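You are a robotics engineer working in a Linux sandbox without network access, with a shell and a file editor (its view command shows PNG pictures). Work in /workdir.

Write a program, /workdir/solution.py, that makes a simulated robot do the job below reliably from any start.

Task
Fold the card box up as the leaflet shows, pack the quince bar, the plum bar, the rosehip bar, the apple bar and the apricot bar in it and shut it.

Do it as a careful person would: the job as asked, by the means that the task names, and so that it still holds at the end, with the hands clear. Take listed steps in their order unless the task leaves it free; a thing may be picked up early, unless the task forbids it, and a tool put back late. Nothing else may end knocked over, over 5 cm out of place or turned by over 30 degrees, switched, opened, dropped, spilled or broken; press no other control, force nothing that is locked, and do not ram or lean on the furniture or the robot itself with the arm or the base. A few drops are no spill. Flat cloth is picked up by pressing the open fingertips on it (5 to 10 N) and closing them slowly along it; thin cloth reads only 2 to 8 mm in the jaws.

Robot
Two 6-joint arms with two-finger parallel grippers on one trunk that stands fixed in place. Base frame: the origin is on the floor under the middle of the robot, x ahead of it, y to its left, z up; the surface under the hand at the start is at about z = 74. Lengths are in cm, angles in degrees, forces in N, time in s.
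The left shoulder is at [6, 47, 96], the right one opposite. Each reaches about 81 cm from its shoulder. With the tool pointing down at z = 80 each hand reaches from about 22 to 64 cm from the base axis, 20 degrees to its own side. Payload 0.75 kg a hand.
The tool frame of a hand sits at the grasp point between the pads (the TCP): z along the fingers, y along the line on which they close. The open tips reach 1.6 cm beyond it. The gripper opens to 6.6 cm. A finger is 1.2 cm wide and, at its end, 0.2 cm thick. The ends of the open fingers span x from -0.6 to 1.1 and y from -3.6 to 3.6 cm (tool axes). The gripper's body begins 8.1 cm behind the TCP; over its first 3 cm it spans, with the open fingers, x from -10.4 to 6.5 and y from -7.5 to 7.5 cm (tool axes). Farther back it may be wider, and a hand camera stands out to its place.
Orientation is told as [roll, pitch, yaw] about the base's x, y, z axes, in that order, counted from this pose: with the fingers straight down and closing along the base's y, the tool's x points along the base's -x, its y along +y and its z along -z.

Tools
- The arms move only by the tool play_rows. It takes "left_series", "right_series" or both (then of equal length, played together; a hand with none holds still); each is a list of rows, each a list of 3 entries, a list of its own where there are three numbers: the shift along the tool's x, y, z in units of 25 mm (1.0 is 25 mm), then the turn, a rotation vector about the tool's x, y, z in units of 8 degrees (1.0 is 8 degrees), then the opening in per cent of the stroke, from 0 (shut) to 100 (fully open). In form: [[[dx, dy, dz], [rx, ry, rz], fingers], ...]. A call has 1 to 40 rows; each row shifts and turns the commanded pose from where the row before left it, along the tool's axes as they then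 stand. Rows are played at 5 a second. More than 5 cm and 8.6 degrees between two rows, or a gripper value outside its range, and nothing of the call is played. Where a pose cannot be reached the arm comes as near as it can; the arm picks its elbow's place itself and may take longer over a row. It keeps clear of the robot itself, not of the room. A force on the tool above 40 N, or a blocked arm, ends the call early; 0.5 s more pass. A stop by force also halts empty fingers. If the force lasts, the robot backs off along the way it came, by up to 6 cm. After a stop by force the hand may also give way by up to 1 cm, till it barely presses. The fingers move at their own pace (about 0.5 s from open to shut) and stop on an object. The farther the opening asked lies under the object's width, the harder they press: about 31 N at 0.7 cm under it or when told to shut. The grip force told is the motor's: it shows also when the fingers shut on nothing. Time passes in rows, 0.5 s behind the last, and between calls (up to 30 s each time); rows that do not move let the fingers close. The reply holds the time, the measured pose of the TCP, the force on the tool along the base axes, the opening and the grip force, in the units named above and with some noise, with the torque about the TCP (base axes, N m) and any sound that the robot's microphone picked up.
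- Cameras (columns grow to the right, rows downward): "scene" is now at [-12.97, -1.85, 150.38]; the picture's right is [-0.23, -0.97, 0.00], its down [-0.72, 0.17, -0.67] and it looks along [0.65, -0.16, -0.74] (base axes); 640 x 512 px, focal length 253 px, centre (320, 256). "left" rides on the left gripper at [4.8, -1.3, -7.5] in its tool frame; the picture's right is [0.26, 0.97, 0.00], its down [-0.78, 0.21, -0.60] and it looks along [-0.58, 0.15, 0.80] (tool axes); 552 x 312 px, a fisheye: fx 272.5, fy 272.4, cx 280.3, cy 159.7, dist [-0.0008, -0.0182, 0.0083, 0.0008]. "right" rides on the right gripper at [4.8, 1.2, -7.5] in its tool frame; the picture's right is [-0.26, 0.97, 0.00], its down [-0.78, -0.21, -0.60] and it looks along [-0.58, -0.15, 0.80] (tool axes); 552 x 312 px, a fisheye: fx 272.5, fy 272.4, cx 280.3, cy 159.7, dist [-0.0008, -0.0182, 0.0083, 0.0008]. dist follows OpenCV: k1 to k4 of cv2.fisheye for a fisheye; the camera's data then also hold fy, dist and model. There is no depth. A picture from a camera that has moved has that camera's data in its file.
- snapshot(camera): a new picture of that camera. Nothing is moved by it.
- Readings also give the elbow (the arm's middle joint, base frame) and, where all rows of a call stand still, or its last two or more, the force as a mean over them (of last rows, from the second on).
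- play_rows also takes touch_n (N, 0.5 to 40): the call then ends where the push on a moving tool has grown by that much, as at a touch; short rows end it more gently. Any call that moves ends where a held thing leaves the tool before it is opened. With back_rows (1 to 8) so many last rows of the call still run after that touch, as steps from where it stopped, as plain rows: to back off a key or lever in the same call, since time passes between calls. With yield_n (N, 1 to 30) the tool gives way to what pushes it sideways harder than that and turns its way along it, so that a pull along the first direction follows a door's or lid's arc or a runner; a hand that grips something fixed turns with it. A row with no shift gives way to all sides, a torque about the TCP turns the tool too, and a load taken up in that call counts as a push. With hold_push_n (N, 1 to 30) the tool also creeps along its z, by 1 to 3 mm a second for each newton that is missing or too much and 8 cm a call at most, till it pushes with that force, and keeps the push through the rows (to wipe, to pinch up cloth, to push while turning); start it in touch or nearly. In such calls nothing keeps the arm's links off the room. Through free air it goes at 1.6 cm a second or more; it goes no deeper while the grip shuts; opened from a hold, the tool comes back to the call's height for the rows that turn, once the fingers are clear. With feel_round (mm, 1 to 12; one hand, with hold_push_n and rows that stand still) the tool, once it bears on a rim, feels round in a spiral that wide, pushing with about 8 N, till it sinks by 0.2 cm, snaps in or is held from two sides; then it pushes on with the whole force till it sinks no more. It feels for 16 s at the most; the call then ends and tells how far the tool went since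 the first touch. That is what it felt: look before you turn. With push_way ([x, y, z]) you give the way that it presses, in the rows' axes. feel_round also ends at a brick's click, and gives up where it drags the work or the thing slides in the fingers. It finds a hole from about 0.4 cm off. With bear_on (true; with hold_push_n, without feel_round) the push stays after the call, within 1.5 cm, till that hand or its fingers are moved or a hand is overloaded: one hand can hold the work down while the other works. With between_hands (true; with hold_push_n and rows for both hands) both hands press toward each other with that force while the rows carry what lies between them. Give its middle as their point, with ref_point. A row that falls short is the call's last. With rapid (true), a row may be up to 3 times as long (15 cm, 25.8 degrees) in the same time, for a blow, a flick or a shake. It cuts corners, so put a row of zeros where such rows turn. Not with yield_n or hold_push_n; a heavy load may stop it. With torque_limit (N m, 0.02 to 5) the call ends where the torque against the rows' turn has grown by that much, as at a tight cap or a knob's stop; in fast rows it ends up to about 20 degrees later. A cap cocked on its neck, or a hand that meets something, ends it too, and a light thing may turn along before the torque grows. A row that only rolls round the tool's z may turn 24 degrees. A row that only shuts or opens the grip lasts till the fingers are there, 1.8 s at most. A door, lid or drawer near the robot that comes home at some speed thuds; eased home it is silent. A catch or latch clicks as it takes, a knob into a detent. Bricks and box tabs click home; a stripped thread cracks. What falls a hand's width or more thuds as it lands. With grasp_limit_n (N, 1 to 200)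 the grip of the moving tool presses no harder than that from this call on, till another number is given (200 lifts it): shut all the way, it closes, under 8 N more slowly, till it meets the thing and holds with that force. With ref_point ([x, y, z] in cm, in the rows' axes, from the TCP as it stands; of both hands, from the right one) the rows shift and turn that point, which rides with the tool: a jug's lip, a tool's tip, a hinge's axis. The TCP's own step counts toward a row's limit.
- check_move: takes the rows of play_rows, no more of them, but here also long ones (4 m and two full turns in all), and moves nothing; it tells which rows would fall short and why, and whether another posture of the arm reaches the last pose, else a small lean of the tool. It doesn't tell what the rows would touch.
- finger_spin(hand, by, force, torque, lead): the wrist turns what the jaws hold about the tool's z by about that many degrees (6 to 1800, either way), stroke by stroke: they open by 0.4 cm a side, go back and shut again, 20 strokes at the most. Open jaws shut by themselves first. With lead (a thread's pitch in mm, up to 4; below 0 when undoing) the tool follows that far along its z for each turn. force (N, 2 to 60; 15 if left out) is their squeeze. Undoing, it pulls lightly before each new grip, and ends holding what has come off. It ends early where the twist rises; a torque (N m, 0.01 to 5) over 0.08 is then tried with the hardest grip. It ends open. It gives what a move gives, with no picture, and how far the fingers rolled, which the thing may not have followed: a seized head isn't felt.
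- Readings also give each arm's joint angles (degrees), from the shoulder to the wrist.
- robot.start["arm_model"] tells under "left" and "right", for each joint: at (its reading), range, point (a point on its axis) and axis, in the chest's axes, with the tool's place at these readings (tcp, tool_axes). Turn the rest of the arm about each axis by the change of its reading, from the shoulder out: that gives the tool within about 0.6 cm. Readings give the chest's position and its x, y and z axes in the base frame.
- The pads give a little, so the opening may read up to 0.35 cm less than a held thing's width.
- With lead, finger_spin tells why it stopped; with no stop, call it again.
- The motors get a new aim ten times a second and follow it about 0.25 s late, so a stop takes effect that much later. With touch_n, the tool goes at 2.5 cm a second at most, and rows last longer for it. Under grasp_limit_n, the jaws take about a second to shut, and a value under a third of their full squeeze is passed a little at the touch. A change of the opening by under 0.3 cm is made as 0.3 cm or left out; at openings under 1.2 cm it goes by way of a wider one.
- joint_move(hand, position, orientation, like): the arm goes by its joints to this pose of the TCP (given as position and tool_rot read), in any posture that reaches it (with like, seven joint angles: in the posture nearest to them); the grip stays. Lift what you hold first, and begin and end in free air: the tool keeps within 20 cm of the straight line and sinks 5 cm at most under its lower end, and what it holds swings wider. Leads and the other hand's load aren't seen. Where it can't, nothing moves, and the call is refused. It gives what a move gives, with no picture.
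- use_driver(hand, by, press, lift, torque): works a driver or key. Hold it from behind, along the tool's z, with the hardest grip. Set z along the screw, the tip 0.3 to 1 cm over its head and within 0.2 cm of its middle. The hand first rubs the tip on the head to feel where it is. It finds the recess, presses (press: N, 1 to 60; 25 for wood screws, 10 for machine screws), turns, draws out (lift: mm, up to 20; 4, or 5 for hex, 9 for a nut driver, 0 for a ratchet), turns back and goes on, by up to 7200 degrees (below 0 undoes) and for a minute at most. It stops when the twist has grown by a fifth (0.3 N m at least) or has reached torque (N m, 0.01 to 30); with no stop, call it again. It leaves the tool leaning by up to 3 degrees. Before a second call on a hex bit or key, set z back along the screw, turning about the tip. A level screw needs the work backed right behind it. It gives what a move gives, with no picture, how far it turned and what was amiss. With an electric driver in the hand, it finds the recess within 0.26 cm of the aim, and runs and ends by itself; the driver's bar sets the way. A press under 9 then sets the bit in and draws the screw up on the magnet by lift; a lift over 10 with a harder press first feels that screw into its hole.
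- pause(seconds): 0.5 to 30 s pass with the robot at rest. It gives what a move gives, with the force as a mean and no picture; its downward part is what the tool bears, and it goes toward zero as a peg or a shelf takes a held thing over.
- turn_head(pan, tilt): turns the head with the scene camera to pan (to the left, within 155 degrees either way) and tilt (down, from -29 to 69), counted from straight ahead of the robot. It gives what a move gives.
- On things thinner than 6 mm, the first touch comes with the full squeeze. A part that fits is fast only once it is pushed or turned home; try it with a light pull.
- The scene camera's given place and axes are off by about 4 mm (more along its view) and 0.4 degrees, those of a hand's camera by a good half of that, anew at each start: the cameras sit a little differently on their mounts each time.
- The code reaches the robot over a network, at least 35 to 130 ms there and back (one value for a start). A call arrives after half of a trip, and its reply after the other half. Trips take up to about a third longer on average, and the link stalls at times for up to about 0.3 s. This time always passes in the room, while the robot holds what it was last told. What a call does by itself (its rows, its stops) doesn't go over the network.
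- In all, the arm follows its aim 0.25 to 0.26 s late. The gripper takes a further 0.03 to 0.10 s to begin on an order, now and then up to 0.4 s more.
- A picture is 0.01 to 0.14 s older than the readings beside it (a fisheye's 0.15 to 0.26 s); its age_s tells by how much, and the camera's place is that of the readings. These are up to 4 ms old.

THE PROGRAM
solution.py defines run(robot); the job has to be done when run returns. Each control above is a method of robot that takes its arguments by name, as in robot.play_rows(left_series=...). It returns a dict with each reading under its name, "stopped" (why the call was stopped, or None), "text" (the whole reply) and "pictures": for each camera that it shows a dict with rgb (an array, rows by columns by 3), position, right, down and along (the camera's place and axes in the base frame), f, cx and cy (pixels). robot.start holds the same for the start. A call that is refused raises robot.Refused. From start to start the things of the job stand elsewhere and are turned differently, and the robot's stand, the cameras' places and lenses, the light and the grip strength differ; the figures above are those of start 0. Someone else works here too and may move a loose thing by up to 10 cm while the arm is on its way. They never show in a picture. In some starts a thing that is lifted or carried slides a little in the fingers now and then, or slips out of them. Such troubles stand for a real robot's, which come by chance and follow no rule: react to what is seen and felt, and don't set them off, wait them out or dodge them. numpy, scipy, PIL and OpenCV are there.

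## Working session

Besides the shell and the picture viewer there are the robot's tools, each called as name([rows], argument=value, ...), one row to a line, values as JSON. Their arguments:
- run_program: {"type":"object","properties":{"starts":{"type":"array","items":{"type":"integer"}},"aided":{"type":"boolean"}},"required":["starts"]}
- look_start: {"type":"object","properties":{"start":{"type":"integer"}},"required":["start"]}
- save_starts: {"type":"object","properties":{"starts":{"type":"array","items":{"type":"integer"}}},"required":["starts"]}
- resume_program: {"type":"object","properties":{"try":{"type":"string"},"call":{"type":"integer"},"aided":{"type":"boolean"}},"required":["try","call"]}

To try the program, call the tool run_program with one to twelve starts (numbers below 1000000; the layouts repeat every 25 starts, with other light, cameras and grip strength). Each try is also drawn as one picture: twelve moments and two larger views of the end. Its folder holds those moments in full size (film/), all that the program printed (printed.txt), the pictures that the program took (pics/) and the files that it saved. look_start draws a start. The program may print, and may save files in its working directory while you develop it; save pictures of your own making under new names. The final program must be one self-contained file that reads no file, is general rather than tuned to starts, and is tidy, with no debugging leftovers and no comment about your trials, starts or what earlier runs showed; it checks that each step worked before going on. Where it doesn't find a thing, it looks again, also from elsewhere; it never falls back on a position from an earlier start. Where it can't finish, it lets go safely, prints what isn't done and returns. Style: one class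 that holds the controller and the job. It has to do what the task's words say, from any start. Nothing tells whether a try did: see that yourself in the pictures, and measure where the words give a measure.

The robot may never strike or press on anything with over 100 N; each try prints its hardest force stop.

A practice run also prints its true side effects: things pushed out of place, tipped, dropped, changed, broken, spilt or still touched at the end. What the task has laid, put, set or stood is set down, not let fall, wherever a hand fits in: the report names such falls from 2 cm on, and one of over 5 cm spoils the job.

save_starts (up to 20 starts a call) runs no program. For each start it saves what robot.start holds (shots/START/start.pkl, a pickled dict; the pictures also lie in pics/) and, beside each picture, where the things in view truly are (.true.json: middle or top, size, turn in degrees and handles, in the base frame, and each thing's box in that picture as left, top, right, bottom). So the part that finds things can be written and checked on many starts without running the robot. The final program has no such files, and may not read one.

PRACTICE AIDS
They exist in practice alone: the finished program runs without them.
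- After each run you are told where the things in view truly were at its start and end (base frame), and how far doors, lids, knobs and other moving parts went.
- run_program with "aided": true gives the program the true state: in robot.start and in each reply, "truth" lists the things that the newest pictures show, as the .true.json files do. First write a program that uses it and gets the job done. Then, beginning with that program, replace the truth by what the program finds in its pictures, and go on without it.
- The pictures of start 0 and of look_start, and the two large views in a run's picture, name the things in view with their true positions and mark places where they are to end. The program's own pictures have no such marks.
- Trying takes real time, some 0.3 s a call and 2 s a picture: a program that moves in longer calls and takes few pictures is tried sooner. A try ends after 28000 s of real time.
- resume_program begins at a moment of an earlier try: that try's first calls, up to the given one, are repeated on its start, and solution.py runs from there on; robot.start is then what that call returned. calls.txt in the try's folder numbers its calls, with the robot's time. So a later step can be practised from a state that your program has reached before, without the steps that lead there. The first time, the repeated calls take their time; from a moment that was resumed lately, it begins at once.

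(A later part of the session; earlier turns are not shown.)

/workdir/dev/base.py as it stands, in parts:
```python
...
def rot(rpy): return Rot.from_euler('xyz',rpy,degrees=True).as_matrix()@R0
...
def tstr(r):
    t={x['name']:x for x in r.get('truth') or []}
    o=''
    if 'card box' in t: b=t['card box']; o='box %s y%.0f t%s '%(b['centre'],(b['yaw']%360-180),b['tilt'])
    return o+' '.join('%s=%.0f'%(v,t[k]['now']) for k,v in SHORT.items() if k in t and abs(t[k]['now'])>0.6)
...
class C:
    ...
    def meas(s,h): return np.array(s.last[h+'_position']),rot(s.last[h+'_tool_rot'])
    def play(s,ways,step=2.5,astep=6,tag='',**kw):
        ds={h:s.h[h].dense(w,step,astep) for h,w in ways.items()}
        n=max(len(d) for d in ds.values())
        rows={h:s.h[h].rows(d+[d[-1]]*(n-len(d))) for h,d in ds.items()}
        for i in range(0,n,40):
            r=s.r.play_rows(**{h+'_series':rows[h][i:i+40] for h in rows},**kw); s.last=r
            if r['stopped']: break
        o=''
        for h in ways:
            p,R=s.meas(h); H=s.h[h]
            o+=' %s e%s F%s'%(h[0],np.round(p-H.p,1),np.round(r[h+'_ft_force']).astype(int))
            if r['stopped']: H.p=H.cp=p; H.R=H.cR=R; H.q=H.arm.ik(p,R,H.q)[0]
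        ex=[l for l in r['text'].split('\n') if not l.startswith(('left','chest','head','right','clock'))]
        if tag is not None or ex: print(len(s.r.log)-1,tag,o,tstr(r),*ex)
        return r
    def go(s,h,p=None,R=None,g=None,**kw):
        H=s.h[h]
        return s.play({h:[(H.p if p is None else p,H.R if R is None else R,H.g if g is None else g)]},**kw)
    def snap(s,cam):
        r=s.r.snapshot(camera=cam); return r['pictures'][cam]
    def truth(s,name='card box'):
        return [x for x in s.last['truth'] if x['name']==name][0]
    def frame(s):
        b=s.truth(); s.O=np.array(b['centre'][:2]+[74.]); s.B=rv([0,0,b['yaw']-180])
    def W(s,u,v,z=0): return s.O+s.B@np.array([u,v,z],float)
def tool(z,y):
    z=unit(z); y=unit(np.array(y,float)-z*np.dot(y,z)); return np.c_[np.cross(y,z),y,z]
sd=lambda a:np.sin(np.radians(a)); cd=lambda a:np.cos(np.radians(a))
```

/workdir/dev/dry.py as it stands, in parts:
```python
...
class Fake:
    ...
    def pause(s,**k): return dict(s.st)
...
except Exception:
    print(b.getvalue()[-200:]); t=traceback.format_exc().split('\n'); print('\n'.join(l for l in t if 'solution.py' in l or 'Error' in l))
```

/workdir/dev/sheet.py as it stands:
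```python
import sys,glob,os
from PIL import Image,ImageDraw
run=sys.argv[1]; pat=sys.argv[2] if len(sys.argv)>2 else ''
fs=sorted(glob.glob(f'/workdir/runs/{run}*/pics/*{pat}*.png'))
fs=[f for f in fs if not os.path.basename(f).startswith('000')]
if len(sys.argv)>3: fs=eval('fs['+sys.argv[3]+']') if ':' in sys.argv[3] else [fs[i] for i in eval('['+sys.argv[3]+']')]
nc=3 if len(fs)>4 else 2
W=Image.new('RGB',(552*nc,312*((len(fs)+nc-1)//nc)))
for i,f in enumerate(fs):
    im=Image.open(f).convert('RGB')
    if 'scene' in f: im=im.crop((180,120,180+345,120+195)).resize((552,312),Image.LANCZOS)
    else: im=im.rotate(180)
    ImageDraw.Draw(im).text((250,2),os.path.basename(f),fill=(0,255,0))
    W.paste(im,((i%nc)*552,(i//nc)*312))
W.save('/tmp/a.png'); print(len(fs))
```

View /tmp/a.png

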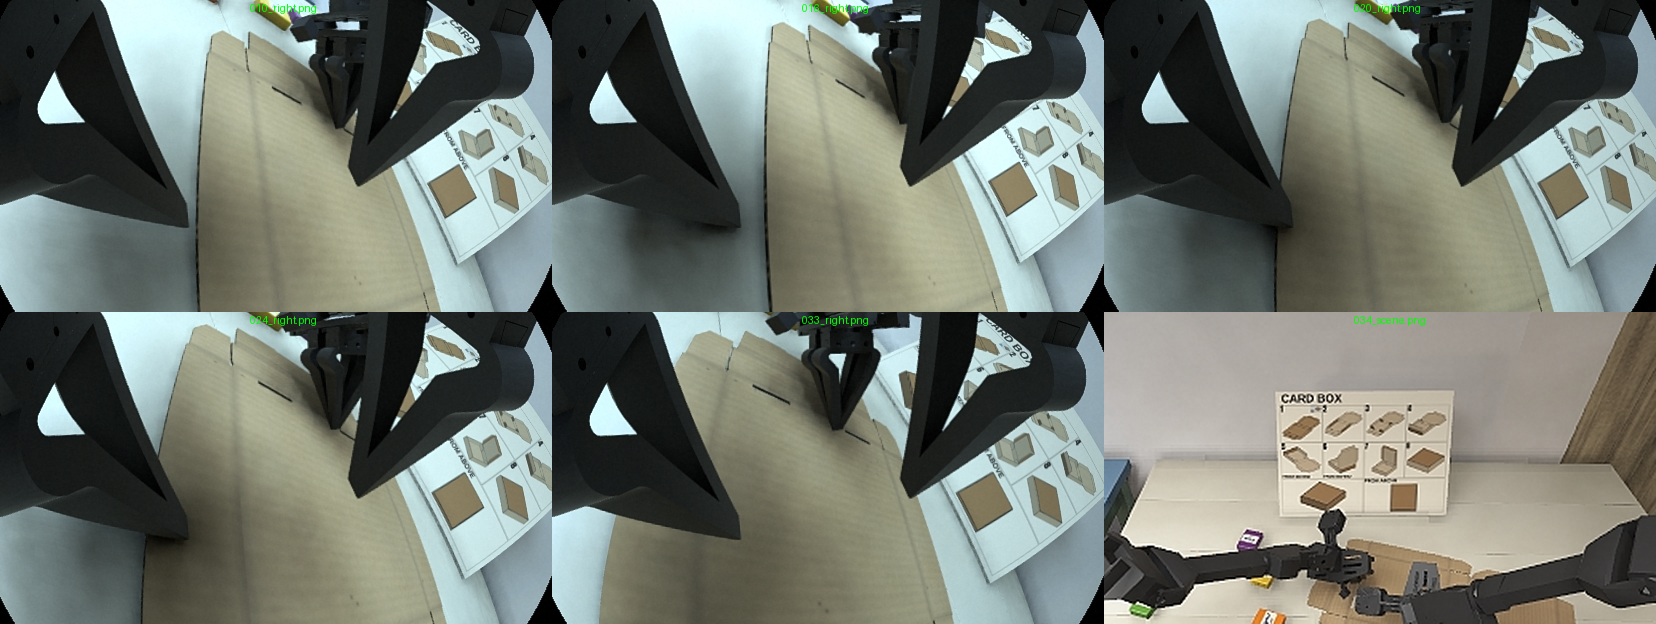

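```bash
cd /workdir && cat >> dev/base.py <<'EOF'
def probe(c,h,lag=0.45,dz=0.3,most=4):
    H=c.h[h]; c.go(h,H.p-[0,0,0.3],tag=None); e0=c.meas(h)[0][2]-H.p[2]
    for i in range(int(most/dz)):
        c.go(h,H.p-[0,0,dz],tag=None)
        if c.meas(h)[0][2]-H.p[2]-e0>lag: break
    return c.meas(h)[0][2]-e0
EOF
cat > dev/e3.py <<'EOF'
def main(robot):
    c=C(robot); c.frame(); W=c.W; B=c.B
    c.go('right',[34,-26,92],rot([0,0,0]),tag=None)
    RL=tool([0.55*sd(45),-0.83*sd(45),-cd(45)],[0,1,0])
    c.go('left',W(2,8,8)-1.6*RL[:,2],RL,0,tag=None)
    c.snap('scene')
    c.go('left',W(2,8,2.5)-1.6*RL[:,2],step=1,tag=None)
    print('left z',probe(c,'left',0.7)+1.6*RL[2,2]-74.3)
    th=35
    RR=B@tool([sd(th),0,-cd(th)],[-1,0,0])
    tip=RR@np.array([0.25,3.4,1.6])
    c.frame(); v=-6
    c.go('right',W(-15.5,v,6)-tip,RR,100,tag=None)
    c.go('right',W(-15.5,v,1)-tip,step=1,tag=None)
    z0=probe(c,'right')+tip[2]-74; print('z0',z0)
    c.snap('right')
    for u in (-14.5,-14,-13.5,-13,-12.5,-12):
        c.go('right',W(u,v,z0-0.3)-tip,step=0.3,tag='u%s'%u)
        if u in(-13.5,-12.5): c.snap('right')
    for u,z in ((-12,0.1),(-12,0.6),(-11.8,1.2),(-11,2),(-10,2.6),(-9.3,2.8)):
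        c.go('right',W(u,v,z0+z)-tip,step=0.3,tag='u%s z%s'%(u,z))
    c.snap('right')
    c.go('right',W(-14,v,z0+2.8)-tip,step=0.5,tag='back')
    for u in (-8.5,-7.5,-6.8):
        c.go('right',W(u,v,z0+2.4)-tip,step=0.5,tag='u%s'%u)
        c.go('right',W(-14,v,z0+2.4)-tip,step=0.5,tag='back')
    for i in range(2): print(tstr(robot.pause(seconds=8)))
    c.snap('right');c.snap('scene')
EOF
cat dev/base.py dev/e3.py > solution.py; python3 dev/dry.py 6
```

```text
dry ok 24 lines
```

run_program(starts=[6], aided=true)

```text
start 6: the program ran to its end; ended at 75 s after 46 calls; force stops 0; side effects: lt box is still touched; picture: runs/011_start6/film.png
truly, at the start (base frame, cm): card box middle [45.7, -14.3, 74.1], turned 165.0 degrees; quince bar middle [50.3, 14.4, 74.9], turned 70.0 degrees; card box inside top [45.6, -14.4, 74.3], turned 165.0 degrees; plum bar middle [60.4, 19.0, 74.9], turned 74.0 degrees; rosehip bar middle [29.9, 17.6, 74.9], turned 21.0 degrees; apple bar middle [42.2, 38.0, 74.9], turned 73.0 degrees; apricot bar middle [38.0, 12.3, 74.9], turned -17.0 degrees; card box right side middle [34.8, -11.4, 74.1], turned to 0.0 degrees (shut 90.0, open 0.0); card box right front ear middle [37.9, 0.1, 74.1], turned to 0.0 degrees (shut 90.0, open 0.0); card box front wall middle [48.7, -2.9, 74.1], turned to -0.0 degrees (shut 90.0, open 0.0); card box wall top middle [49.3, -0.6, 74.1], turned to 0.0 degrees (shut 90.0, open 0.0); card box right back ear middle [31.9, -22.7, 74.1], turned to 0.0 degrees (shut 90.0, open 0.0); card box inner wall middle [49.9, 1.6, 74.1], turned to 0.0 degrees (shut 90.0, open 0.0); card box back wall middle [42.7, -25.6, 74.1], turned to -0.0 degrees (shut 90.0, open 0.0);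 card box left side middle [56.5, -17.2, 74.1], turned to 0.0 degrees (shut 90.0, open 0.0); card box left front ear middle [59.6, -5.7, 74.1], turned to 0.0 degrees (shut 90.0, open 0.0)
truly, at the end (base frame, cm): card box middle [47.3, -15.1, 74.1], turned 172.0 degrees; quince bar middle [50.3, 14.4, 74.9], turned 70.0 degrees; card box inside top [47.3, -15.2, 74.3], turned 172.0 degrees; plum bar middle [60.4, 19.0, 74.9], turned 74.0 degrees; rosehip bar middle [29.9, 17.6, 74.9], turned 21.0 degrees; apple bar middle [42.2, 38.0, 74.9], turned 73.0 degrees; apricot bar middle [38.0, 12.3, 74.9], turned -17.0 degrees; card box front wall middle [48.9, -3.4, 74.2], turned to 0.0 degrees (shut 90.0, open 0.0); card box wall top middle [49.2, -1.1, 74.2], turned to -0.0 degrees (shut 90.0, open 0.0); card box right side middle [36.2, -13.6, 74.1], turned to -0.0 degrees (shut 90.0, open 0.0); card box inner wall middle [49.5, 1.3, 74.2], turned to -0.0 degrees (shut 90.0, open 0.0); card box right back ear middle [34.7, -25.1, 74.2], turned to 0.0 degrees (shut 90.0, open 0.0); card box left front ear middle [60.0, -4.8, 74.2], turned to 0.0 degrees (shut 90.0, open 0.0); card box right front ear middle [37.8, -1.8, 74.2], turned to 0.0 degrees (shut 90.0, open 0.0); card box left side middle [58.4, -16.6, 74.2], turned to 0.0 degrees (shut 90.0, open 0.0); card box back wall middle [45.7, -26.7, 74.1], turned to -0.0 degrees (shut 90.0, open 0.0)
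truly, parts that move: card box right side turns from 90 (shut) to 0 (open) degrees: 0 at the start, 0 to 0 on the way, -0 at the end; card box right front ear turns from 90 (shut) to 0 (open) degrees: 0 at the start, 0 to 0 on the way, 0 at the end; card box front wall turns from 90 (shut) to 0 (open) degrees: -0 at the start, -0 to -0 on the way, 0 at the end; card box wall top turns from 90 (shut) to 0 (open) degrees: 0 at the start, 0 to 0 on the way, -0 at the end; card box right back ear turns from 90 (shut) to 0 (open) degrees: 0 at the start, 0 to 0 on the way, 0 at the end; card box inner wall turns from 90 (shut) to 0 (open) degrees: 0 at the start, 0 to 0 on the way, -0 at the end; card box back wall turns from 90 (shut) to 0 (open) degrees: -0 at the start, -0 to -0 on the way, -0 at the end; card box left side turns from 90 (shut) to 0 (open) degrees: 0 at the start, 0 to 0 on the way, 0 at the end
left z 1.2999999999999972
z0 -0.5
21 u-14.5  r e[0.3 0.5 0.6] F[-2 -1 -3] box [45.9, -14.5, 74.1] y-15 t0 
22 u-14  r e[0.1 0.7 0.6] F[-6 -5  5] box [46.0, -14.6, 74.1] y-15 t0 
23 u-13.5  r e[0.2 0.6 0.5] F[-6 -7  8] box [46.3, -14.7, 74.2] y-13 t0 
25 u-13  r e[0.1 0.7 0.5] F[-6 -6  7] box [46.6, -14.8, 74.2] y-11 t0 
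26 u-12.5  r e[0.  0.6 0.5] F[-6 -7  6] box [46.9, -14.9, 74.1] y-10 t0 
28 u-12  r e[0.  0.7 0.5] F[-7 -5  7] box [47.3, -15.0, 74.1] y-8 t0 
29 u-12 z0.1  r e[0.1 0.5 0.4] F[ 3  8 -7] box [47.3, -15.0, 74.1] y-8 t0 
30 u-12 z0.6  r e[0.1 0.1 0.2] F[ 4  7 -8] box [47.3, -15.0, 74.2] y-8 t0 
31 u-11.8 z1.2  r e[0.1 0.1 0.3] F[ 3  8 -6] box [47.3, -15.0, 74.1] y-8 t0 
32 u-11 z2  r e[0.1 0.3 0.4] F[-2 -1 -7] box [47.3, -15.0, 74.1] y-8 t0 
33 u-10 z2.6  r e[0.1 0.3 0.3] F[-1 -2 -7] box [47.3, -15.0, 74.1] y-8 t0 
34 u-9.3 z2.8  r e[0.1 0.4 0.4] F[-2 -2 -6] box [47.3, -15.0, 74.1] y-8 t0 
36 back  r e[0.2 0.  0.3] F[ 5  9 -6] box [47.3, -15.0, 74.1] y-8 t0 
37 u-8.5  r e[0.1 0.3 0.4] F[-6 -8  3] box [47.3, -15.0, 74.1] y-8 t0 
38 back  r e[0.2 0.1 0.3] F[ 5  7 -6] box [47.3, -15.0, 74.1] y-8 t0 
39 u-7.5  r e[0.  0.3 0.3] F[-7 -6  4] box [47.3, -15.0, 74.1] y-8 t0 
40 back  r e[0.2 0.  0.2] F[ 6  7 -6] box [47.3, -15.0, 74.1] y-8 t0 
41 u-6.8  r e[0.1 0.3 0.3] F[-6 -7  4] box [47.3, -15.0, 74.1] y-8 t0 
42 back  r e[ 0.2 -0.   0.1] F[ 4  8 -7] box [47.3, -15.0, 74.1] y-8 t0 
box [47.3, -15.1, 74.1] y-8 t0 
box [47.3, -15.1, 74.1] y-8 t0
```

```bash
cd /workdir && cat > dev/e3.py <<'EOF'
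def main(robot):
    c=C(robot); c.frame(); W=c.W; B=c.B
    c.go('right',[34,-26,92],rot([0,0,0]),tag=None)
    RL=tool([0.45*sd(45),-0.89*sd(45),-cd(45)],[0,1,0])
    c.go('left',W(4,7,8)-1.6*RL[:,2],RL,0,tag=None)
    c.snap('scene')
    c.go('left',W(4,7,2.5)-1.6*RL[:,2],step=1,tag=None)
    print('left z',probe(c,'left',1.0)+1.6*RL[2,2]-74.3)
    th=35
    RR=B@tool([sd(th),0,-cd(th)],[-1,0,0])
    tip=RR@np.array([0.25,3.4,1.6])
    c.frame(); v=5
    c.go('right',W(-15.5,v,6)-tip,RR,100,tag='pre')
    c.go('right',W(-15.5,v,1)-tip,step=1,tag=None)
    z0=probe(c,'right')+tip[2]-74; print('z0',z0)
    for u in (-14.5,-14,-13.5):
        c.go('right',W(u,v,z0-0.3)-tip,step=0.3,tag='u%s'%u)
    c.snap('right')
    for u,z in ((-13.2,0),(-12.9,0.3),(-12.6,0.7),(-12.2,1.2),(-11,2),(-10,2.6),(-9.3,2.8)):
        c.go('right',W(u,v,z0+z)-tip,step=0.3,tag='u%s z%s'%(u,z))
        if z in (0.3,1.2,2.8): c.snap('right')
    c.go('right',W(-14,v,z0+2.8)-tip,step=0.5,tag='back')
    for u in (-8.5,-7.5,-6.8):
        c.go('right',W(u,v,z0+2.4)-tip,step=0.5,tag='u%s'%u)
        c.go('right',W(-14,v,z0+2.4)-tip,step=0.5,tag='back')
    for i in range(2): print(tstr(robot.pause(seconds=8)))
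    c.snap('right');c.snap('scene')
EOF
cat dev/base.py dev/e3.py > solution.py; python3 dev/dry.py 6
```

```text
dry ok 23 lines
```

run_program(starts=[6], aided=true)

```text
start 6: the program ran to its end; ended at 74 s after 45 calls; force stops 0; side effects: lt box is still touched; picture: runs/012_start6/film.png
truly, at the start (base frame, cm): card box middle [45.7, -14.3, 74.1], turned 165.0 degrees; quince bar middle [50.3, 14.4, 74.9], turned 70.0 degrees; card box inside top [45.6, -14.4, 74.3], turned 165.0 degrees; plum bar middle [60.4, 19.0, 74.9], turned 74.0 degrees; rosehip bar middle [29.9, 17.6, 74.9], turned 21.0 degrees; apple bar middle [42.2, 38.0, 74.9], turned 73.0 degrees; apricot bar middle [38.0, 12.3, 74.9], turned -17.0 degrees; card box right side middle [34.8, -11.4, 74.1], turned to 0.0 degrees (shut 90.0, open 0.0); card box right front ear middle [37.9, 0.1, 74.1], turned to 0.0 degrees (shut 90.0, open 0.0); card box front wall middle [48.7, -2.9, 74.1], turned to -0.0 degrees (shut 90.0, open 0.0); card box wall top middle [49.3, -0.6, 74.1], turned to 0.0 degrees (shut 90.0, open 0.0); card box right back ear middle [31.9, -22.7, 74.1], turned to 0.0 degrees (shut 90.0, open 0.0); card box inner wall middle [49.9, 1.6, 74.1], turned to 0.0 degrees (shut 90.0, open 0.0); card box back wall middle [42.7, -25.6, 74.1], turned to -0.0 degrees (shut 90.0, open 0.0); card box left side middle [56.5, -17.2, 74.1], turned to 0.0 degrees (shut 90.0, open 0.0); card box left front ear middle [59.6, -5.7, 74.1], turned to 0.0 degrees (shut 90.0, open 0.0)
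truly, at the end (base frame, cm): card box middle [46.0, -14.6, 74.1], turned 164.0 degrees; quince bar middle [50.3, 14.4, 74.9], turned 70.0 degrees; card box inside top [46.0, -14.7, 74.3], turned 164.0 degrees; plum bar middle [60.4, 19.0, 74.9], turned 74.0 degrees; rosehip bar middle [29.9, 17.6, 74.9], turned 21.0 degrees; apple bar middle [42.2, 38.0, 74.9], turned 73.0 degrees; apricot bar middle [38.0, 12.3, 74.9], turned -17.0 degrees; card box front wall middle [49.1, -3.3, 74.2], turned to 0.0 degrees (shut 90.0, open 0.0); card box wall top middle [49.8, -1.0, 74.2], turned to -0.0 degrees (shut 90.0, open 0.0); card box right side middle [35.2, -11.6, 74.2], turned to 0.0 degrees (shut 90.0, open 0.0); card box right front ear middle [38.4, -0.1, 74.2], turned to 0.0 degrees (shut 90.0, open 0.0); card box left front ear middle [60.0, -6.1, 74.2], turned to 0.0 degrees (shut 90.0, open 0.0); card box inner wall middle [50.4, 1.3, 74.2], turned to -0.0 degrees (shut 90.0, open 0.0); card box left side middle [56.8, -17.6, 74.2], turned to 0.0 degrees (shut 90.0, open 0.0); card box right back ear middle [32.1, -22.8, 74.2], turned to 0.0 degrees (shut 90.0, open 0.0); card box back wall middle [42.9, -25.9, 74.1], turned to -0.0 degrees (shut 90.0, open 0.0)
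truly, parts that move: card box right side turns from 90 (shut) to 0 (open) degrees: 0 at the start, 0 to 0 on the way, 0 at the end; card box right front ear turns from 90 (shut) to 0 (open) degrees: 0 at the start, 0 to 0 on the way, 0 at the end; card box front wall turns from 90 (shut) to 0 (open) degrees: -0 at the start, -0 to -0 on the way, 0 at the end; card box wall top turns from 90 (shut) to 0 (open) degrees: 0 at the start, 0 to 0 on the way, -0 at the end; card box right back ear turns from 90 (shut) to 0 (open) degrees: 0 at the start, 0 to 0 on the way, 0 at the end; card box inner wall turns from 90 (shut) to 0 (open) degrees: 0 at the start, 0 to 0 on the way, -0 at the end; card box back wall turns from 90 (shut) to 0 (open) degrees: -0 at the start, -0 to -0 on the way, -0 at the end; card box left side turns from 90 (shut) to 0 (open) degrees: 0 at the start, 0 to 0 on the way, 0 at the end
left z 1.210000000000008
12 pre  r e[0.1 0.3 0.2] F[-3 -8  3] box [45.9, -14.5, 74.1] y-15 t0 
z0 -0.38999999999998636
21 u-14.5  r e[0.4 0.3 0.5] F[-1 -3 -2] box [45.9, -14.5, 74.1] y-15 t0 
22 u-14  r e[0.  0.5 0.5] F[ -6 -10   4] box [45.9, -14.6, 74.1] y-15 t0 
23 u-13.5  r e[-0.4  0.7  0.5] F[ -8 -10   7] box [45.9, -14.5, 74.2] y-15 t0 
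25 u-13.2 z0  r e[-0.5  0.8  0.3] F[-2  3 -4] box [46.0, -14.5, 74.2] y-15 t0 
26 u-12.9 z0.3  r e[0.3 0.2 0.1] F[ 0  2 -6] box [46.0, -14.5, 74.2] y-16 t0 
28 u-12.6 z0.7  r e[0.2 0.2 0.1] F[ 0  1 -6] box [46.0, -14.5, 74.1] y-16 t0 
29 u-12.2 z1.2  r e[ 0.1  0.1 -0. ] F[-2 -1 -7] box [46.0, -14.5, 74.1] y-16 t0 
31 u-11 z2  r e[ 0.2  0.1 -0.1] F[-1  0 -6] box [46.0, -14.6, 74.1] y-16 t0 
32 u-10 z2.6  r e[-0.3  0.2 -0.3] F[-1  0 -6] box [46.0, -14.6, 74.1] y-16 t0 
33 u-9.3 z2.8  r e[-1.   0.4 -0.5] F[-1 -1 -7] box [46.0, -14.6, 74.1] y-16 t0 
35 back  r e[-0.9  0.1 -0.6] F[ 6 12 -7] box [46.0, -14.6, 74.1] y-16 t0 
36 u-8.5  r e[-0.9  0.5 -0.2] F[-5 -9  4] box [46.0, -14.6, 74.1] y-16 t0 
37 back  r e[-0.9  0.1 -0.4] F[ 6 12 -6] box [46.0, -14.6, 74.1] y-16 t0 
38 u-7.5  r e[-1.1  0.5 -0.1] F[ -7 -12   4] box [46.0, -14.6, 74.1] y-16 t0 
39 back  r e[-1.   0.1 -0.5] F[ 5 10 -6] box [46.0, -14.6, 74.1] y-16 t0 
40 u-6.8  r e[-1.4  0.6 -0.2] F[-10 -12   5] box [46.0, -14.6, 74.2] y-16 t0 
41 back  r e[-1.   0.1 -0.5] F[ 6 12 -7] box [46.0, -14.6, 74.1] y-16 t0 
box [46.0, -14.6, 74.1] y-16 t0 
box [46.0, -14.6, 74.1] y-16 t0
```

```bash
cd /workdir && python3 dev/sheet.py 012 'right' 0:4
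```

```text
4
```

View /tmp/a.png

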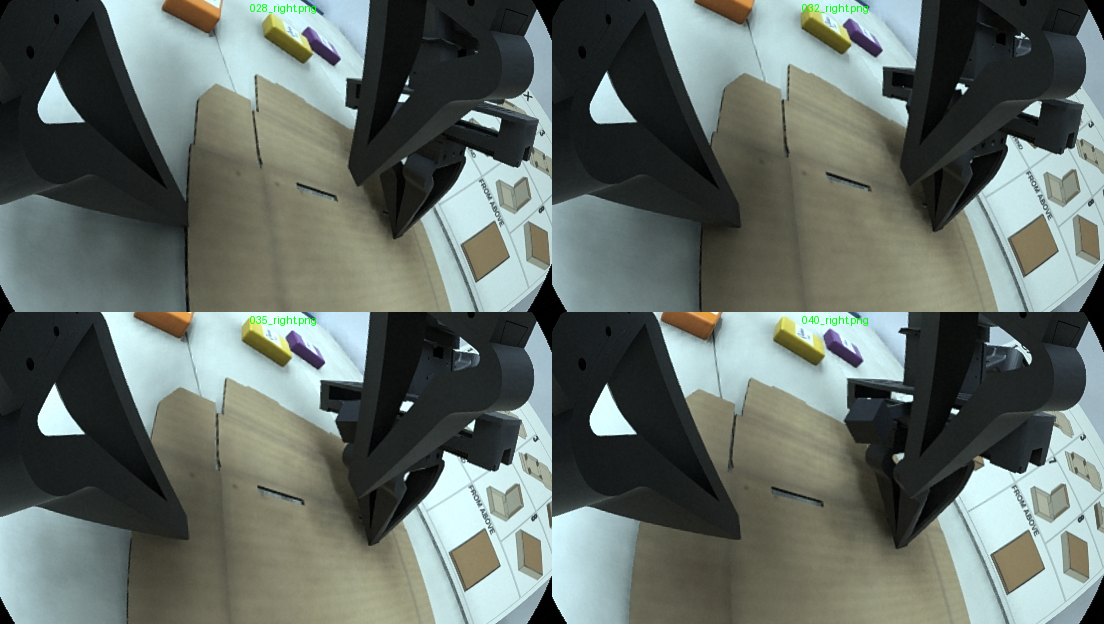

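```bash
cd /workdir && cat > dev/e3.py <<'EOF'
def main(robot):
    c=C(robot); c.frame(); W=c.W; B=c.B
    c.go('right',[34,-26,92],rot([0,0,0]),tag=None)
    RL=tool([0.35*sd(50),-0.94*sd(50),-cd(50)],[0,1,0])
    c.go('left',W(7.5,7,8)-1.6*RL[:,2],RL,0,tag=None)
    c.snap('scene')
    c.go('left',W(7.5,7,2.5)-1.6*RL[:,2],step=1,tag=None)
    print('left z',probe(c,'left',1.4)+1.6*RL[2,2]-74.3)
    for th,pre in ((0,0.5),(12,0.5),(25,0.5),(50,0.3),(50,0.9)):
        RR=B@tool([sd(th),0,-cd(th)],[-1,0,0])
        tip=RR@np.array([0.25,3.4,1.6])
        c.frame(); v=5
        c.go('right',W(-15.5,v,4)-tip,RR,100,tag='pre')
        c.go('right',W(-15.5,v,1)-tip,step=1,tag=None)
        z0=probe(c,'right')+tip[2]-74
        U=c.B[:,0]; H=c.h['right']; u=-15.5
        ang=lambda:c.truth('card box right side')['now']
        for i in range(20):
            u+=0.25 if i else 0.6; c.go('right',W(u,v,z0-0.2)-tip,step=0.3,tag=None)
            e=(H.p-c.meas('right')[0])@U
            if i==1: e0=e
            if i>1 and e-e0>pre: break
        print('th',th,'z0 %.2f u %.2f'%(z0,u),tstr(c.last),ang()); c.snap('right')
        o=[]
        for z in np.arange(0,1.5,0.15):
            c.go('right',W(u+z*0.2,v,z0+z)-tip,step=0.3,tag=None)
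            m=c.meas('right')[0]+tip
            o.append('(%.2f %.2f %.1f)'%((m-c.O)@U,m[2]-74-z0,ang()))
        print(*o)
        if ang()>5: break
        c.go('right',W(u,v,z0+3)-tip,tag=None)
    for u,z in ((-11,2),(-10,2.6),(-9.3,2.8)):
        c.go('right',W(u,v,z0+z)-tip,step=0.3,tag='u%s z%s'%(u,z))
    c.snap('right')
    c.go('right',W(-14,v,z0+2.8)-tip,step=0.5,tag='back')
    if ang()>5:
      for u in (-8.5,-7.5,-6.8):
        c.go('right',W(u,v,z0+2.4)-tip,step=0.5,tag='u%s'%u)
        c.go('right',W(-14,v,z0+2.4)-tip,step=0.5,tag='back')
      for i in range(2): print(tstr(robot.pause(seconds=8)))
EOF
cat dev/base.py dev/e3.py > solution.py; python3 dev/dry.py 6
```

```text
    with contextlib.redirect_stdout(b): runpy.run_path('/workdir/solution.py')['run'](Fake(int(sys.argv[1])))
  File "/workdir/solution.py", line 23, in run
  File "/workdir/solution.py", line 122, in main
  File "/workdir/solution.py", line 99, in go
  File "/workdir/solution.py", line 85, in play
  File "/workdir/solution.py", line 71, in rows
    if not ok or np.any(q<s.arm.lim[:,0]) or np.any(q>s.arm.lim[:,1]): raise RuntimeError('unreachable %s %s %s'%(s.name,p,q))
RuntimeError: unreachable left [54.33 -8.33 80.28] [43.62 70.64 33.31 36.34 34.57 11.26]
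```

run_program(starts=[6], aided=true)

```text
start 6: the program crashed; ended at 7 s after 3 calls; force stops 0; side effects: none; picture: runs/013_start6/film.png
truly, at the start (base frame, cm): card box middle [45.7, -14.3, 74.1], turned 165.0 degrees; quince bar middle [50.3, 14.4, 74.9], turned 70.0 degrees; card box inside top [45.6, -14.4, 74.3], turned 165.0 degrees; plum bar middle [60.4, 19.0, 74.9], turned 74.0 degrees; rosehip bar middle [29.9, 17.6, 74.9], turned 21.0 degrees; apple bar middle [42.2, 38.0, 74.9], turned 73.0 degrees; apricot bar middle [38.0, 12.3, 74.9], turned -17.0 degrees; card box right side middle [34.8, -11.4, 74.1], turned to 0.0 degrees (shut 90.0, open 0.0); card box right front ear middle [37.9, 0.1, 74.1], turned to 0.0 degrees (shut 90.0, open 0.0); card box front wall middle [48.7, -2.9, 74.1], turned to -0.0 degrees (shut 90.0, open 0.0); card box wall top middle [49.3, -0.6, 74.1], turned to 0.0 degrees (shut 90.0, open 0.0); card box right back ear middle [31.9, -22.7, 74.1], turned to 0.0 degrees (shut 90.0, open 0.0); card box inner wall middle [49.9, 1.6, 74.1], turned to 0.0 degrees (shut 90.0, open 0.0); card box back wall middle [42.7, -25.6, 74.1], turned to -0.0 degrees (shut 90.0, open 0.0); card box left side middle [56.5, -17.2, 74.1], turned to 0.0 degrees (shut 90.0, open 0.0); card box left front ear middle [59.6, -5.7, 74.1], turned to 0.0 degrees (shut 90.0, open 0.0)
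truly, at the end (base frame, cm): card box middle [45.7, -14.3, 74.1], turned 165.0 degrees; quince bar middle [50.3, 14.4, 74.9], turned 70.0 degrees; card box inside top [45.6, -14.4, 74.3], turned 165.0 degrees; plum bar middle [60.4, 19.0, 74.9], turned 74.0 degrees; rosehip bar middle [29.9, 17.6, 74.9], turned 21.0 degrees; apple bar middle [42.2, 38.0, 74.9], turned 73.0 degrees; apricot bar middle [38.0, 12.3, 74.9], turned -17.0 degrees; card box left front ear middle [59.6, -5.7, 74.1], turned to 0.0 degrees (shut 90.0, open 0.0); card box front wall middle [48.7, -2.9, 74.1], turned to -0.0 degrees (shut 90.0, open 0.0); card box wall top middle [49.3, -0.6, 74.1], turned to 0.0 degrees (shut 90.0, open 0.0); card box left side middle [56.5, -17.2, 74.1], turned to 0.0 degrees (shut 90.0, open 0.0); card box inner wall middle [49.9, 1.6, 74.1], turned to 0.0 degrees (shut 90.0, open 0.0); card box right back ear middle [31.9, -22.7, 74.1], turned to 0.0 degrees (shut 90.0, open 0.0); card box back wall middle [42.7, -25.6, 74.1], turned to -0.0 degrees (shut 90.0, open 0.0); card box right lid wing middle [29.8, -34.1, 74.1], turned to 0.0 degrees (shut 90.0, open 0.0); card box right front ear middle [37.9, 0.1, 74.1], turned to 0.0 degrees (shut 90.0, open 0.0)
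truly, parts that move: card box right side turns from 90 (shut) to 0 (open) degrees: 0 at the start, 0 to 0 on the way, 0 at the end; card box right front ear turns from 90 (shut) to 0 (open) degrees: 0 at the start, 0 to 0 on the way, 0 at the end; card box front wall turns from 90 (shut) to 0 (open) degrees: -0 at the start, -0 to -0 on the way, -0 at the end; card box wall top turns from 90 (shut) to 0 (open) degrees: 0 at the start, 0 to 0 on the way, 0 at the end; card box right back ear turns from 90 (shut) to 0 (open) degrees: 0 at the start, 0 to 0 on the way, 0 at the end; card box inner wall turns from 90 (shut) to 0 (open) degrees: 0 at the start, 0 to 0 on the way, 0 at the end; card box back wall turns from 90 (shut) to 0 (open) degrees: -0 at the start, -0 to -0 on the way, -0 at the end; card box left side turns from 90 (shut) to 0 (open) degrees: 0 at the start, 0 to 0 on the way, 0 at the end
Traceback (most recent call last):
  File "solution.py", line 23, in run
    try: main(robot)
         ~~~~^^^^^^^
  File "solution.py", line 122, in main
    c.go('left',W(7.5,7,2.5)-1.6*RL[:,2],step=1,tag=None)
    ~~~~^^^^^^^^^^^^^^^^^^^^^^^^^^^^^^^^^^^^^^^^^^^^^^^^^
  File "solution.py", line 99, in go
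    return s.play({h:[(H.p if p is None else p,H.R if R is None else R,H.g if g is None else g)]},**kw)
           ~~~~~~^^^^^^^^^^^^^^^^^^^^^^^^^^^^^^^^^^^^^^^^^^^^^^^^^^^^^^^^^^^^^^^^^^^^^^^^^^^^^^^^^^^^^^
  File "solution.py", line 85, in play
    rows={h:s.h[h].rows(d+[d[-1]]*(n-len(d))) for h,d in ds.items()}
            ~~~~~~~~~~~^^^^^^^^^^^^^^^^^^^^^^
  File "solution.py", line 71, in rows
    if not ok or np.any(q<s.arm.lim[:,0]) or np.any(q>s.arm.lim[:,1]): raise RuntimeError('unreachable %s %s %s'%(s.name,p,q))
                                                                       ^^^^^^^^^^^^^^^^^^^^^^^^^^^^^^^^^^^^^^^^^^^^^^^^^^^^^^^
RuntimeError: unreachable left [54.33 -8.33 80.28] [43.62 70.64 33.31 36.34 34.57 11.26]
```

```bash
cd /workdir && sed -i 's/W(7.5,7,/W(4.5,7,/g; s/tool(\[0.35\*sd(50),-0.94\*sd(50),-cd(50)\]/tool([0.5*sd(50),-0.87*sd(50),-cd(50)]/' dev/e3.py && sed -i "s/'solution.py' in l or 'Error' in l/'in main' in l or 'Error:' in l/" dev/dry.py; cat dev/base.py dev/e3.py > solution.py; python3 dev/dry.py 6
```

```text
dry ok 21 lines
```

run_program(starts=[6], aided=true)

```text
start 6: the program ran to its end; ended at 154 s after 182 calls; force stops 2, the hardest at 45 N; side effects: none; picture: runs/014_start6/film.png
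truly, at the start (base frame, cm): card box middle [45.7, -14.3, 74.1], turned 165.0 degrees; quince bar middle [50.3, 14.4, 74.9], turned 70.0 degrees; card box inside top [45.6, -14.4, 74.3], turned 165.0 degrees; plum bar middle [60.4, 19.0, 74.9], turned 74.0 degrees; rosehip bar middle [29.9, 17.6, 74.9], turned 21.0 degrees; apple bar middle [42.2, 38.0, 74.9], turned 73.0 degrees; apricot bar middle [38.0, 12.3, 74.9], turned -17.0 degrees; card box right side middle [34.8, -11.4, 74.1], turned to 0.0 degrees (shut 90.0, open 0.0); card box right front ear middle [37.9, 0.1, 74.1], turned to 0.0 degrees (shut 90.0, open 0.0); card box front wall middle [48.7, -2.9, 74.1], turned to -0.0 degrees (shut 90.0, open 0.0); card box wall top middle [49.3, -0.6, 74.1], turned to 0.0 degrees (shut 90.0, open 0.0); card box right back ear middle [31.9, -22.7, 74.1], turned to 0.0 degrees (shut 90.0, open 0.0); card box inner wall middle [49.9, 1.6, 74.1], turned to 0.0 degrees (shut 90.0, open 0.0); card box back wall middle [42.7, -25.6, 74.1], turned to -0.0 degrees (shut 90.0, open 0.0); card box left side middle [56.5, -17.2, 74.1], turned to 0.0 degrees (shut 90.0, open 0.0); card box left front ear middle [59.6, -5.7, 74.1], turned to 0.0 degrees (shut 90.0, open 0.0)
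truly, at the end (base frame, cm): card box middle [52.2, -16.9, 74.2], turned 153.0 degrees; quince bar middle [50.3, 14.4, 74.9], turned 70.0 degrees; card box inside top [52.1, -17.1, 74.3], turned 153.0 degrees; plum bar middle [60.4, 19.0, 74.9], turned 74.0 degrees; rosehip bar middle [29.9, 17.6, 74.9], turned 21.0 degrees; apple bar middle [42.2, 38.0, 74.9], turned 73.0 degrees; apricot bar middle [38.0, 12.3, 74.9], turned -17.0 degrees; card box front wall middle [57.6, -6.5, 74.2], turned to -0.0 degrees (shut 90.0, open 0.0); card box wall top middle [58.7, -4.4, 74.2], turned to 0.0 degrees (shut 90.0, open 0.0); card box right front ear middle [47.7, -1.2, 74.2], turned to 0.0 degrees (shut 90.0, open 0.0); card box right side middle [42.2, -11.8, 74.2], turned to -0.0 degrees (shut 90.0, open 0.0); card box inner wall middle [59.8, -2.3, 74.2], turned to 0.0 degrees (shut 90.0, open 0.0); card box left front ear middle [67.6, -11.5, 74.2], turned to 0.0 degrees (shut 90.0, open 0.0); card box left side middle [62.2, -22.1, 74.2], turned to 0.0 degrees (shut 90.0, open 0.0); card box back wall middle [46.8, -27.3, 74.2], turned to -0.0 degrees (shut 90.0, open 0.0); card box left back ear middle [56.8, -32.4, 74.2], turned to 0.0 degrees (shut 90.0, open 0.0)
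truly, parts that move: card box right side turns from 90 (shut) to 0 (open) degrees: 0 at the start, 0 to 0 on the way, -0 at the end; card box right front ear turns from 90 (shut) to 0 (open) degrees: 0 at the start, 0 to 0 on the way, 0 at the end; card box front wall turns from 90 (shut) to 0 (open) degrees: -0 at the start, -0 to -0 on the way, -0 at the end; card box wall top turns from 90 (shut) to 0 (open) degrees: 0 at the start, 0 to 0 on the way, 0 at the end; card box right back ear turns from 90 (shut) to 0 (open) degrees: 0 at the start, 0 to 0 on the way, 0 at the end; card box inner wall turns from 90 (shut) to 0 (open) degrees: 0 at the start, 0 to 0 on the way, 0 at the end; card box back wall turns from 90 (shut) to 0 (open) degrees: -0 at the start, -0 to -0 on the way, -0 at the end; card box left side turns from 90 (shut) to 0 (open) degrees: 0 at the start, 0 to 0 on the way, 0 at the end
0.6 0.3] F[-6 -9  6] box [51.7, -16.8, 74.2] y-26 t0  stops so far: 2, the hardest at 45 N
162 None  r e[-0.1  0.7  0.3] F[-6 -6  7] box [51.7, -16.8, 74.2] y-26 t0  stops so far: 2, the hardest at 45 N
163 None  r e[-0.2  0.8  0.3] F[-5 -7  6] box [51.8, -16.8, 74.2] y-27 t0  stops so far: 2, the hardest at 45 N
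164 None  r e[-0.4  0.9  0.3] F[-8 -9  7] box [51.8, -16.8, 74.2] y-27 t0  stops so far: 2, the hardest at 45 N
165 None  r e[-0.5  1.1  0.3] F[-8 -8  7] box [51.9, -16.8, 74.2] y-27 t0  stops so far: 2, the hardest at 45 N
th 50 z0 -0.74 u -10.15 box [51.9, -16.8, 74.2] y-27 t0  -0.0
167 None  r e[-0.5  0.9  0.1] F[ 3 10 -5] box [52.0, -16.8, 74.2] y-27 t0  stops so far: 2, the hardest at 45 N
168 None  r e[-0.5  0.5 -0.1] F[ 3  8 -5] box [52.2, -16.9, 74.2] y-27 t0  stops so far: 2, the hardest at 45 N
169 None  r e[-0.5  0.4 -0.2] F[ 2 10 -5] box [52.2, -16.9, 74.2] y-27 t0  stops so far: 2, the hardest at 45 N
170 None  r e[-0.6  0.4 -0.4] F[ 3 11 -7] box [52.2, -16.9, 74.2] y-27 t0  stops so far: 2, the hardest at 45 N
171 None  r e[-0.6  0.4 -0.5] F[ 4 13 -8] box [52.2, -16.9, 74.2] y-27 t0  stops so far: 2, the hardest at 45 N
172 None  r e[-0.6  0.3 -0.6] F[ 2 10 -8] box [52.2, -16.9, 74.2] y-27 t0  stops so far: 2, the hardest at 45 N
173 None  r e[-0.7  0.3 -0.7] F[ 3 12 -9] box [52.2, -16.9, 74.2] y-27 t0  stops so far: 2, the hardest at 45 N
174 None  r e[-0.7  0.3 -0.8] F[  4  13 -12] box [52.2, -16.9, 74.2] y-27 t0  stops so far: 2, the hardest at 45 N
175 None  r e[-0.7  0.3 -0.9] F[  4  12 -12] box [52.2, -16.9, 74.2] y-27 t0  stops so far: 2, the hardest at 45 N
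176 None  r e[-0.8  0.3 -1. ] F[  4  13 -12] box [52.2, -16.9, 74.2] y-27 t0  stops so far: 2, the hardest at 45 N
(-10.96 0.13 -0.0) (-10.76 0.10 -0.0) (-10.74 0.10 -0.0) (-10.72 0.10 -0.0) (-10.72 0.14 -0.0) (-10.72 0.15 -0.0) (-10.72 0.17 -0.0) (-10.71 0.25 -0.0) (-10.71 0.28 -0.0) (-10.72 0.37 -0.0)
177 None  r e[-0.7  0.  -1.1] F[  4  13 -11] box [52.2, -16.9, 74.2] y-27 t0  stops so far: 2, the hardest at 45 N
178 u-11 z2  r e[-0.1 -0.3 -0.4] F[ -5 -10   5] box [52.2, -16.9, 74.2] y-27 t0  stops so far: 2, the hardest at 45 N
179 u-10 z2.6  r e[-0.8  0.5 -0.7] F[-6 -5 -7] box [52.2, -16.9, 74.2] y-27 t0  stops so far: 2, the hardest at 45 N
180 u-9.3 z2.8  r e[-1.3  0.8 -0.8] F[-4  1 -7] box [52.2, -16.9, 74.2] y-27 t0  stops so far: 2, the hardest at 45 N
182 back  r e[-0.3  0.  -0.5] F[ 6 11 -7] box [52.2, -16.9, 74.2] y-27 t0  stops so far: 2, the hardest at 45 N
```

```bash
cd /workdir && sed -i "s/if not l.startswith(('left','chest','head','right','clock'))\]/if l and not l.startswith(('left','chest','head','right','clock','stops so far'))]/" dev/base.py; grep -v "^[0-9]* None" runs/014_start6/printed.txt | cut -c1-260 | head -20;  grep "stopped" runs/014_start6/printed.txt | cut -c1-400; python3 dev/sheet.py 014 'right' 0:6
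```

```text
left z 1.3600000000000136
13 pre  r e[ 0.1 -0.7  0.6] F[ -8 -12   2] box [45.7, -14.3, 74.1] y-15 t0 
th 0 z0 -0.20 u -13.90 box [45.7, -14.3, 74.1] y-15 t0  -0.0
(-15.22 0.58 -0.0) (-15.22 0.58 0.0) (-15.22 0.59 0.0) (-15.23 0.58 0.0) (-15.22 0.58 0.0) (-15.21 0.58 0.0) (-15.21 0.58 0.0) (-15.20 0.58 0.0) (-15.20 0.58 0.0) (-15.20 0.59 0.0)
38 pre  r e[-1.4 -0.8 -3.1] F[ 7 12 -5] box [45.7, -14.3, 74.1] y-15 t0 
th 12 z0 0.18 u -10.90 box [47.3, -14.7, 74.1] y-18 t0  0.0
(-12.16 0.02 0.0) (-12.15 0.02 0.0) (-12.15 0.02 0.0) (-12.14 0.02 0.0) (-12.13 0.02 0.0) (-12.13 0.01 0.0) (-12.12 0.01 0.0) (-12.11 0.01 0.0) (-12.10 0.01 0.0) (-12.09 0.01 0.0)
72 pre  r e[-0.7  0.2 -4. ] F[ 6 13 -6] box [47.6, -14.8, 74.2] y-19 t0  stops so far: 1, the hardest at 40 N
th 25 z0 -0.37 u -13.90 box [47.6, -14.8, 74.2] y-19 t0  0.0
(-14.01 0.36 0.0) (-13.81 0.37 0.0) (-13.79 0.39 0.0) (-13.77 0.44 0.0) (-13.75 0.62 0.0) (-13.75 0.69 0.0) (-13.75 0.92 0.0) (-13.75 0.96 0.0) (-13.72 1.20 0.0) (-13.74 1.20 0.0)
94 pre  r e[-0.1 -0.1 -0.1] F[1 2 3] box [47.8, -14.8, 74.2] y-19 t0  stops so far: 2, the hardest at 45 N
th 50 z0 -0.73 u -10.15 box [49.5, -15.7, 74.2] y-22 t0  -0.0
(-10.58 0.37 -0.0) (-10.43 0.38 -0.0) (-10.38 0.41 -0.0) (-10.36 0.41 -0.0) (-10.25 0.42 -0.0) (-10.18 0.42 -0.0) (-10.09 0.53 -0.0) (-10.08 0.67 -0.0) (-10.03 0.81 -0.0) (-10.02 0.86 -0.0)
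136 pre  r e[-0.   0.3 -0. ] F[ 5 12 -6] box [49.6, -16.0, 74.2] y-22 t0  stops so far: 2, the hardest at 45 N
th 50 z0 -0.74 u -10.15 box [51.9, -16.8, 74.2] y-27 t0  -0.0
(-10.96 0.13 -0.0) (-10.76 0.10 -0.0) (-10.74 0.10 -0.0) (-10.72 0.10 -0.0) (-10.72 0.14 -0.0) (-10.72 0.15 -0.0) (-10.72 0.17 -0.0) (-10.71 0.25 -0.0) (-10.71 0.28 -0.0) (-10.72 0.37 -0.0)
178 u-11 z2  r e[-0.1 -0.3 -0.4] F[ -5 -10   5] box [52.2, -16.9, 74.2] y-27 t0  stops so far: 2, the hardest at 45 N
179 u-10 z2.6  r e[-0.8  0.5 -0.7] F[-6 -5 -7] box [52.2, -16.9, 74.2] y-27 t0  stops so far: 2, the hardest at 45 N
180 u-9.3 z2.8  r e[-1.3  0.8 -0.8] F[-4  1 -7] box [52.2, -16.9, 74.2] y-27 t0  stops so far: 2, the hardest at 45 N
182 back  r e[-0.3  0.  -0.5] F[ 6 11 -7] box [52.2, -16.9, 74.2] y-27 t0  stops so far: 2, the hardest at 45 N
40 None  r e[-1.4 -0.9 -0.5] F[ 0 -2  3] box [45.7, -14.3, 74.1] y-15 t0  stops so far: 1, the hardest at 40 N stopped in row 1 (right hand): the force on the tool passed its limit at 40 N (the readings are from after the stop); the commanded pose is now the measured one
73 None  r e[-0.8  0.3 -1.1] F[0 0 3] box [47.6, -14.8, 74.2] y-19 t0  stops so far: 2, the hardest at 45 N stopped in row 3 (right hand): the force on the tool passed its limit at 45 N (the readings are from after the stop); the commanded pose is now the measured one
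6
```

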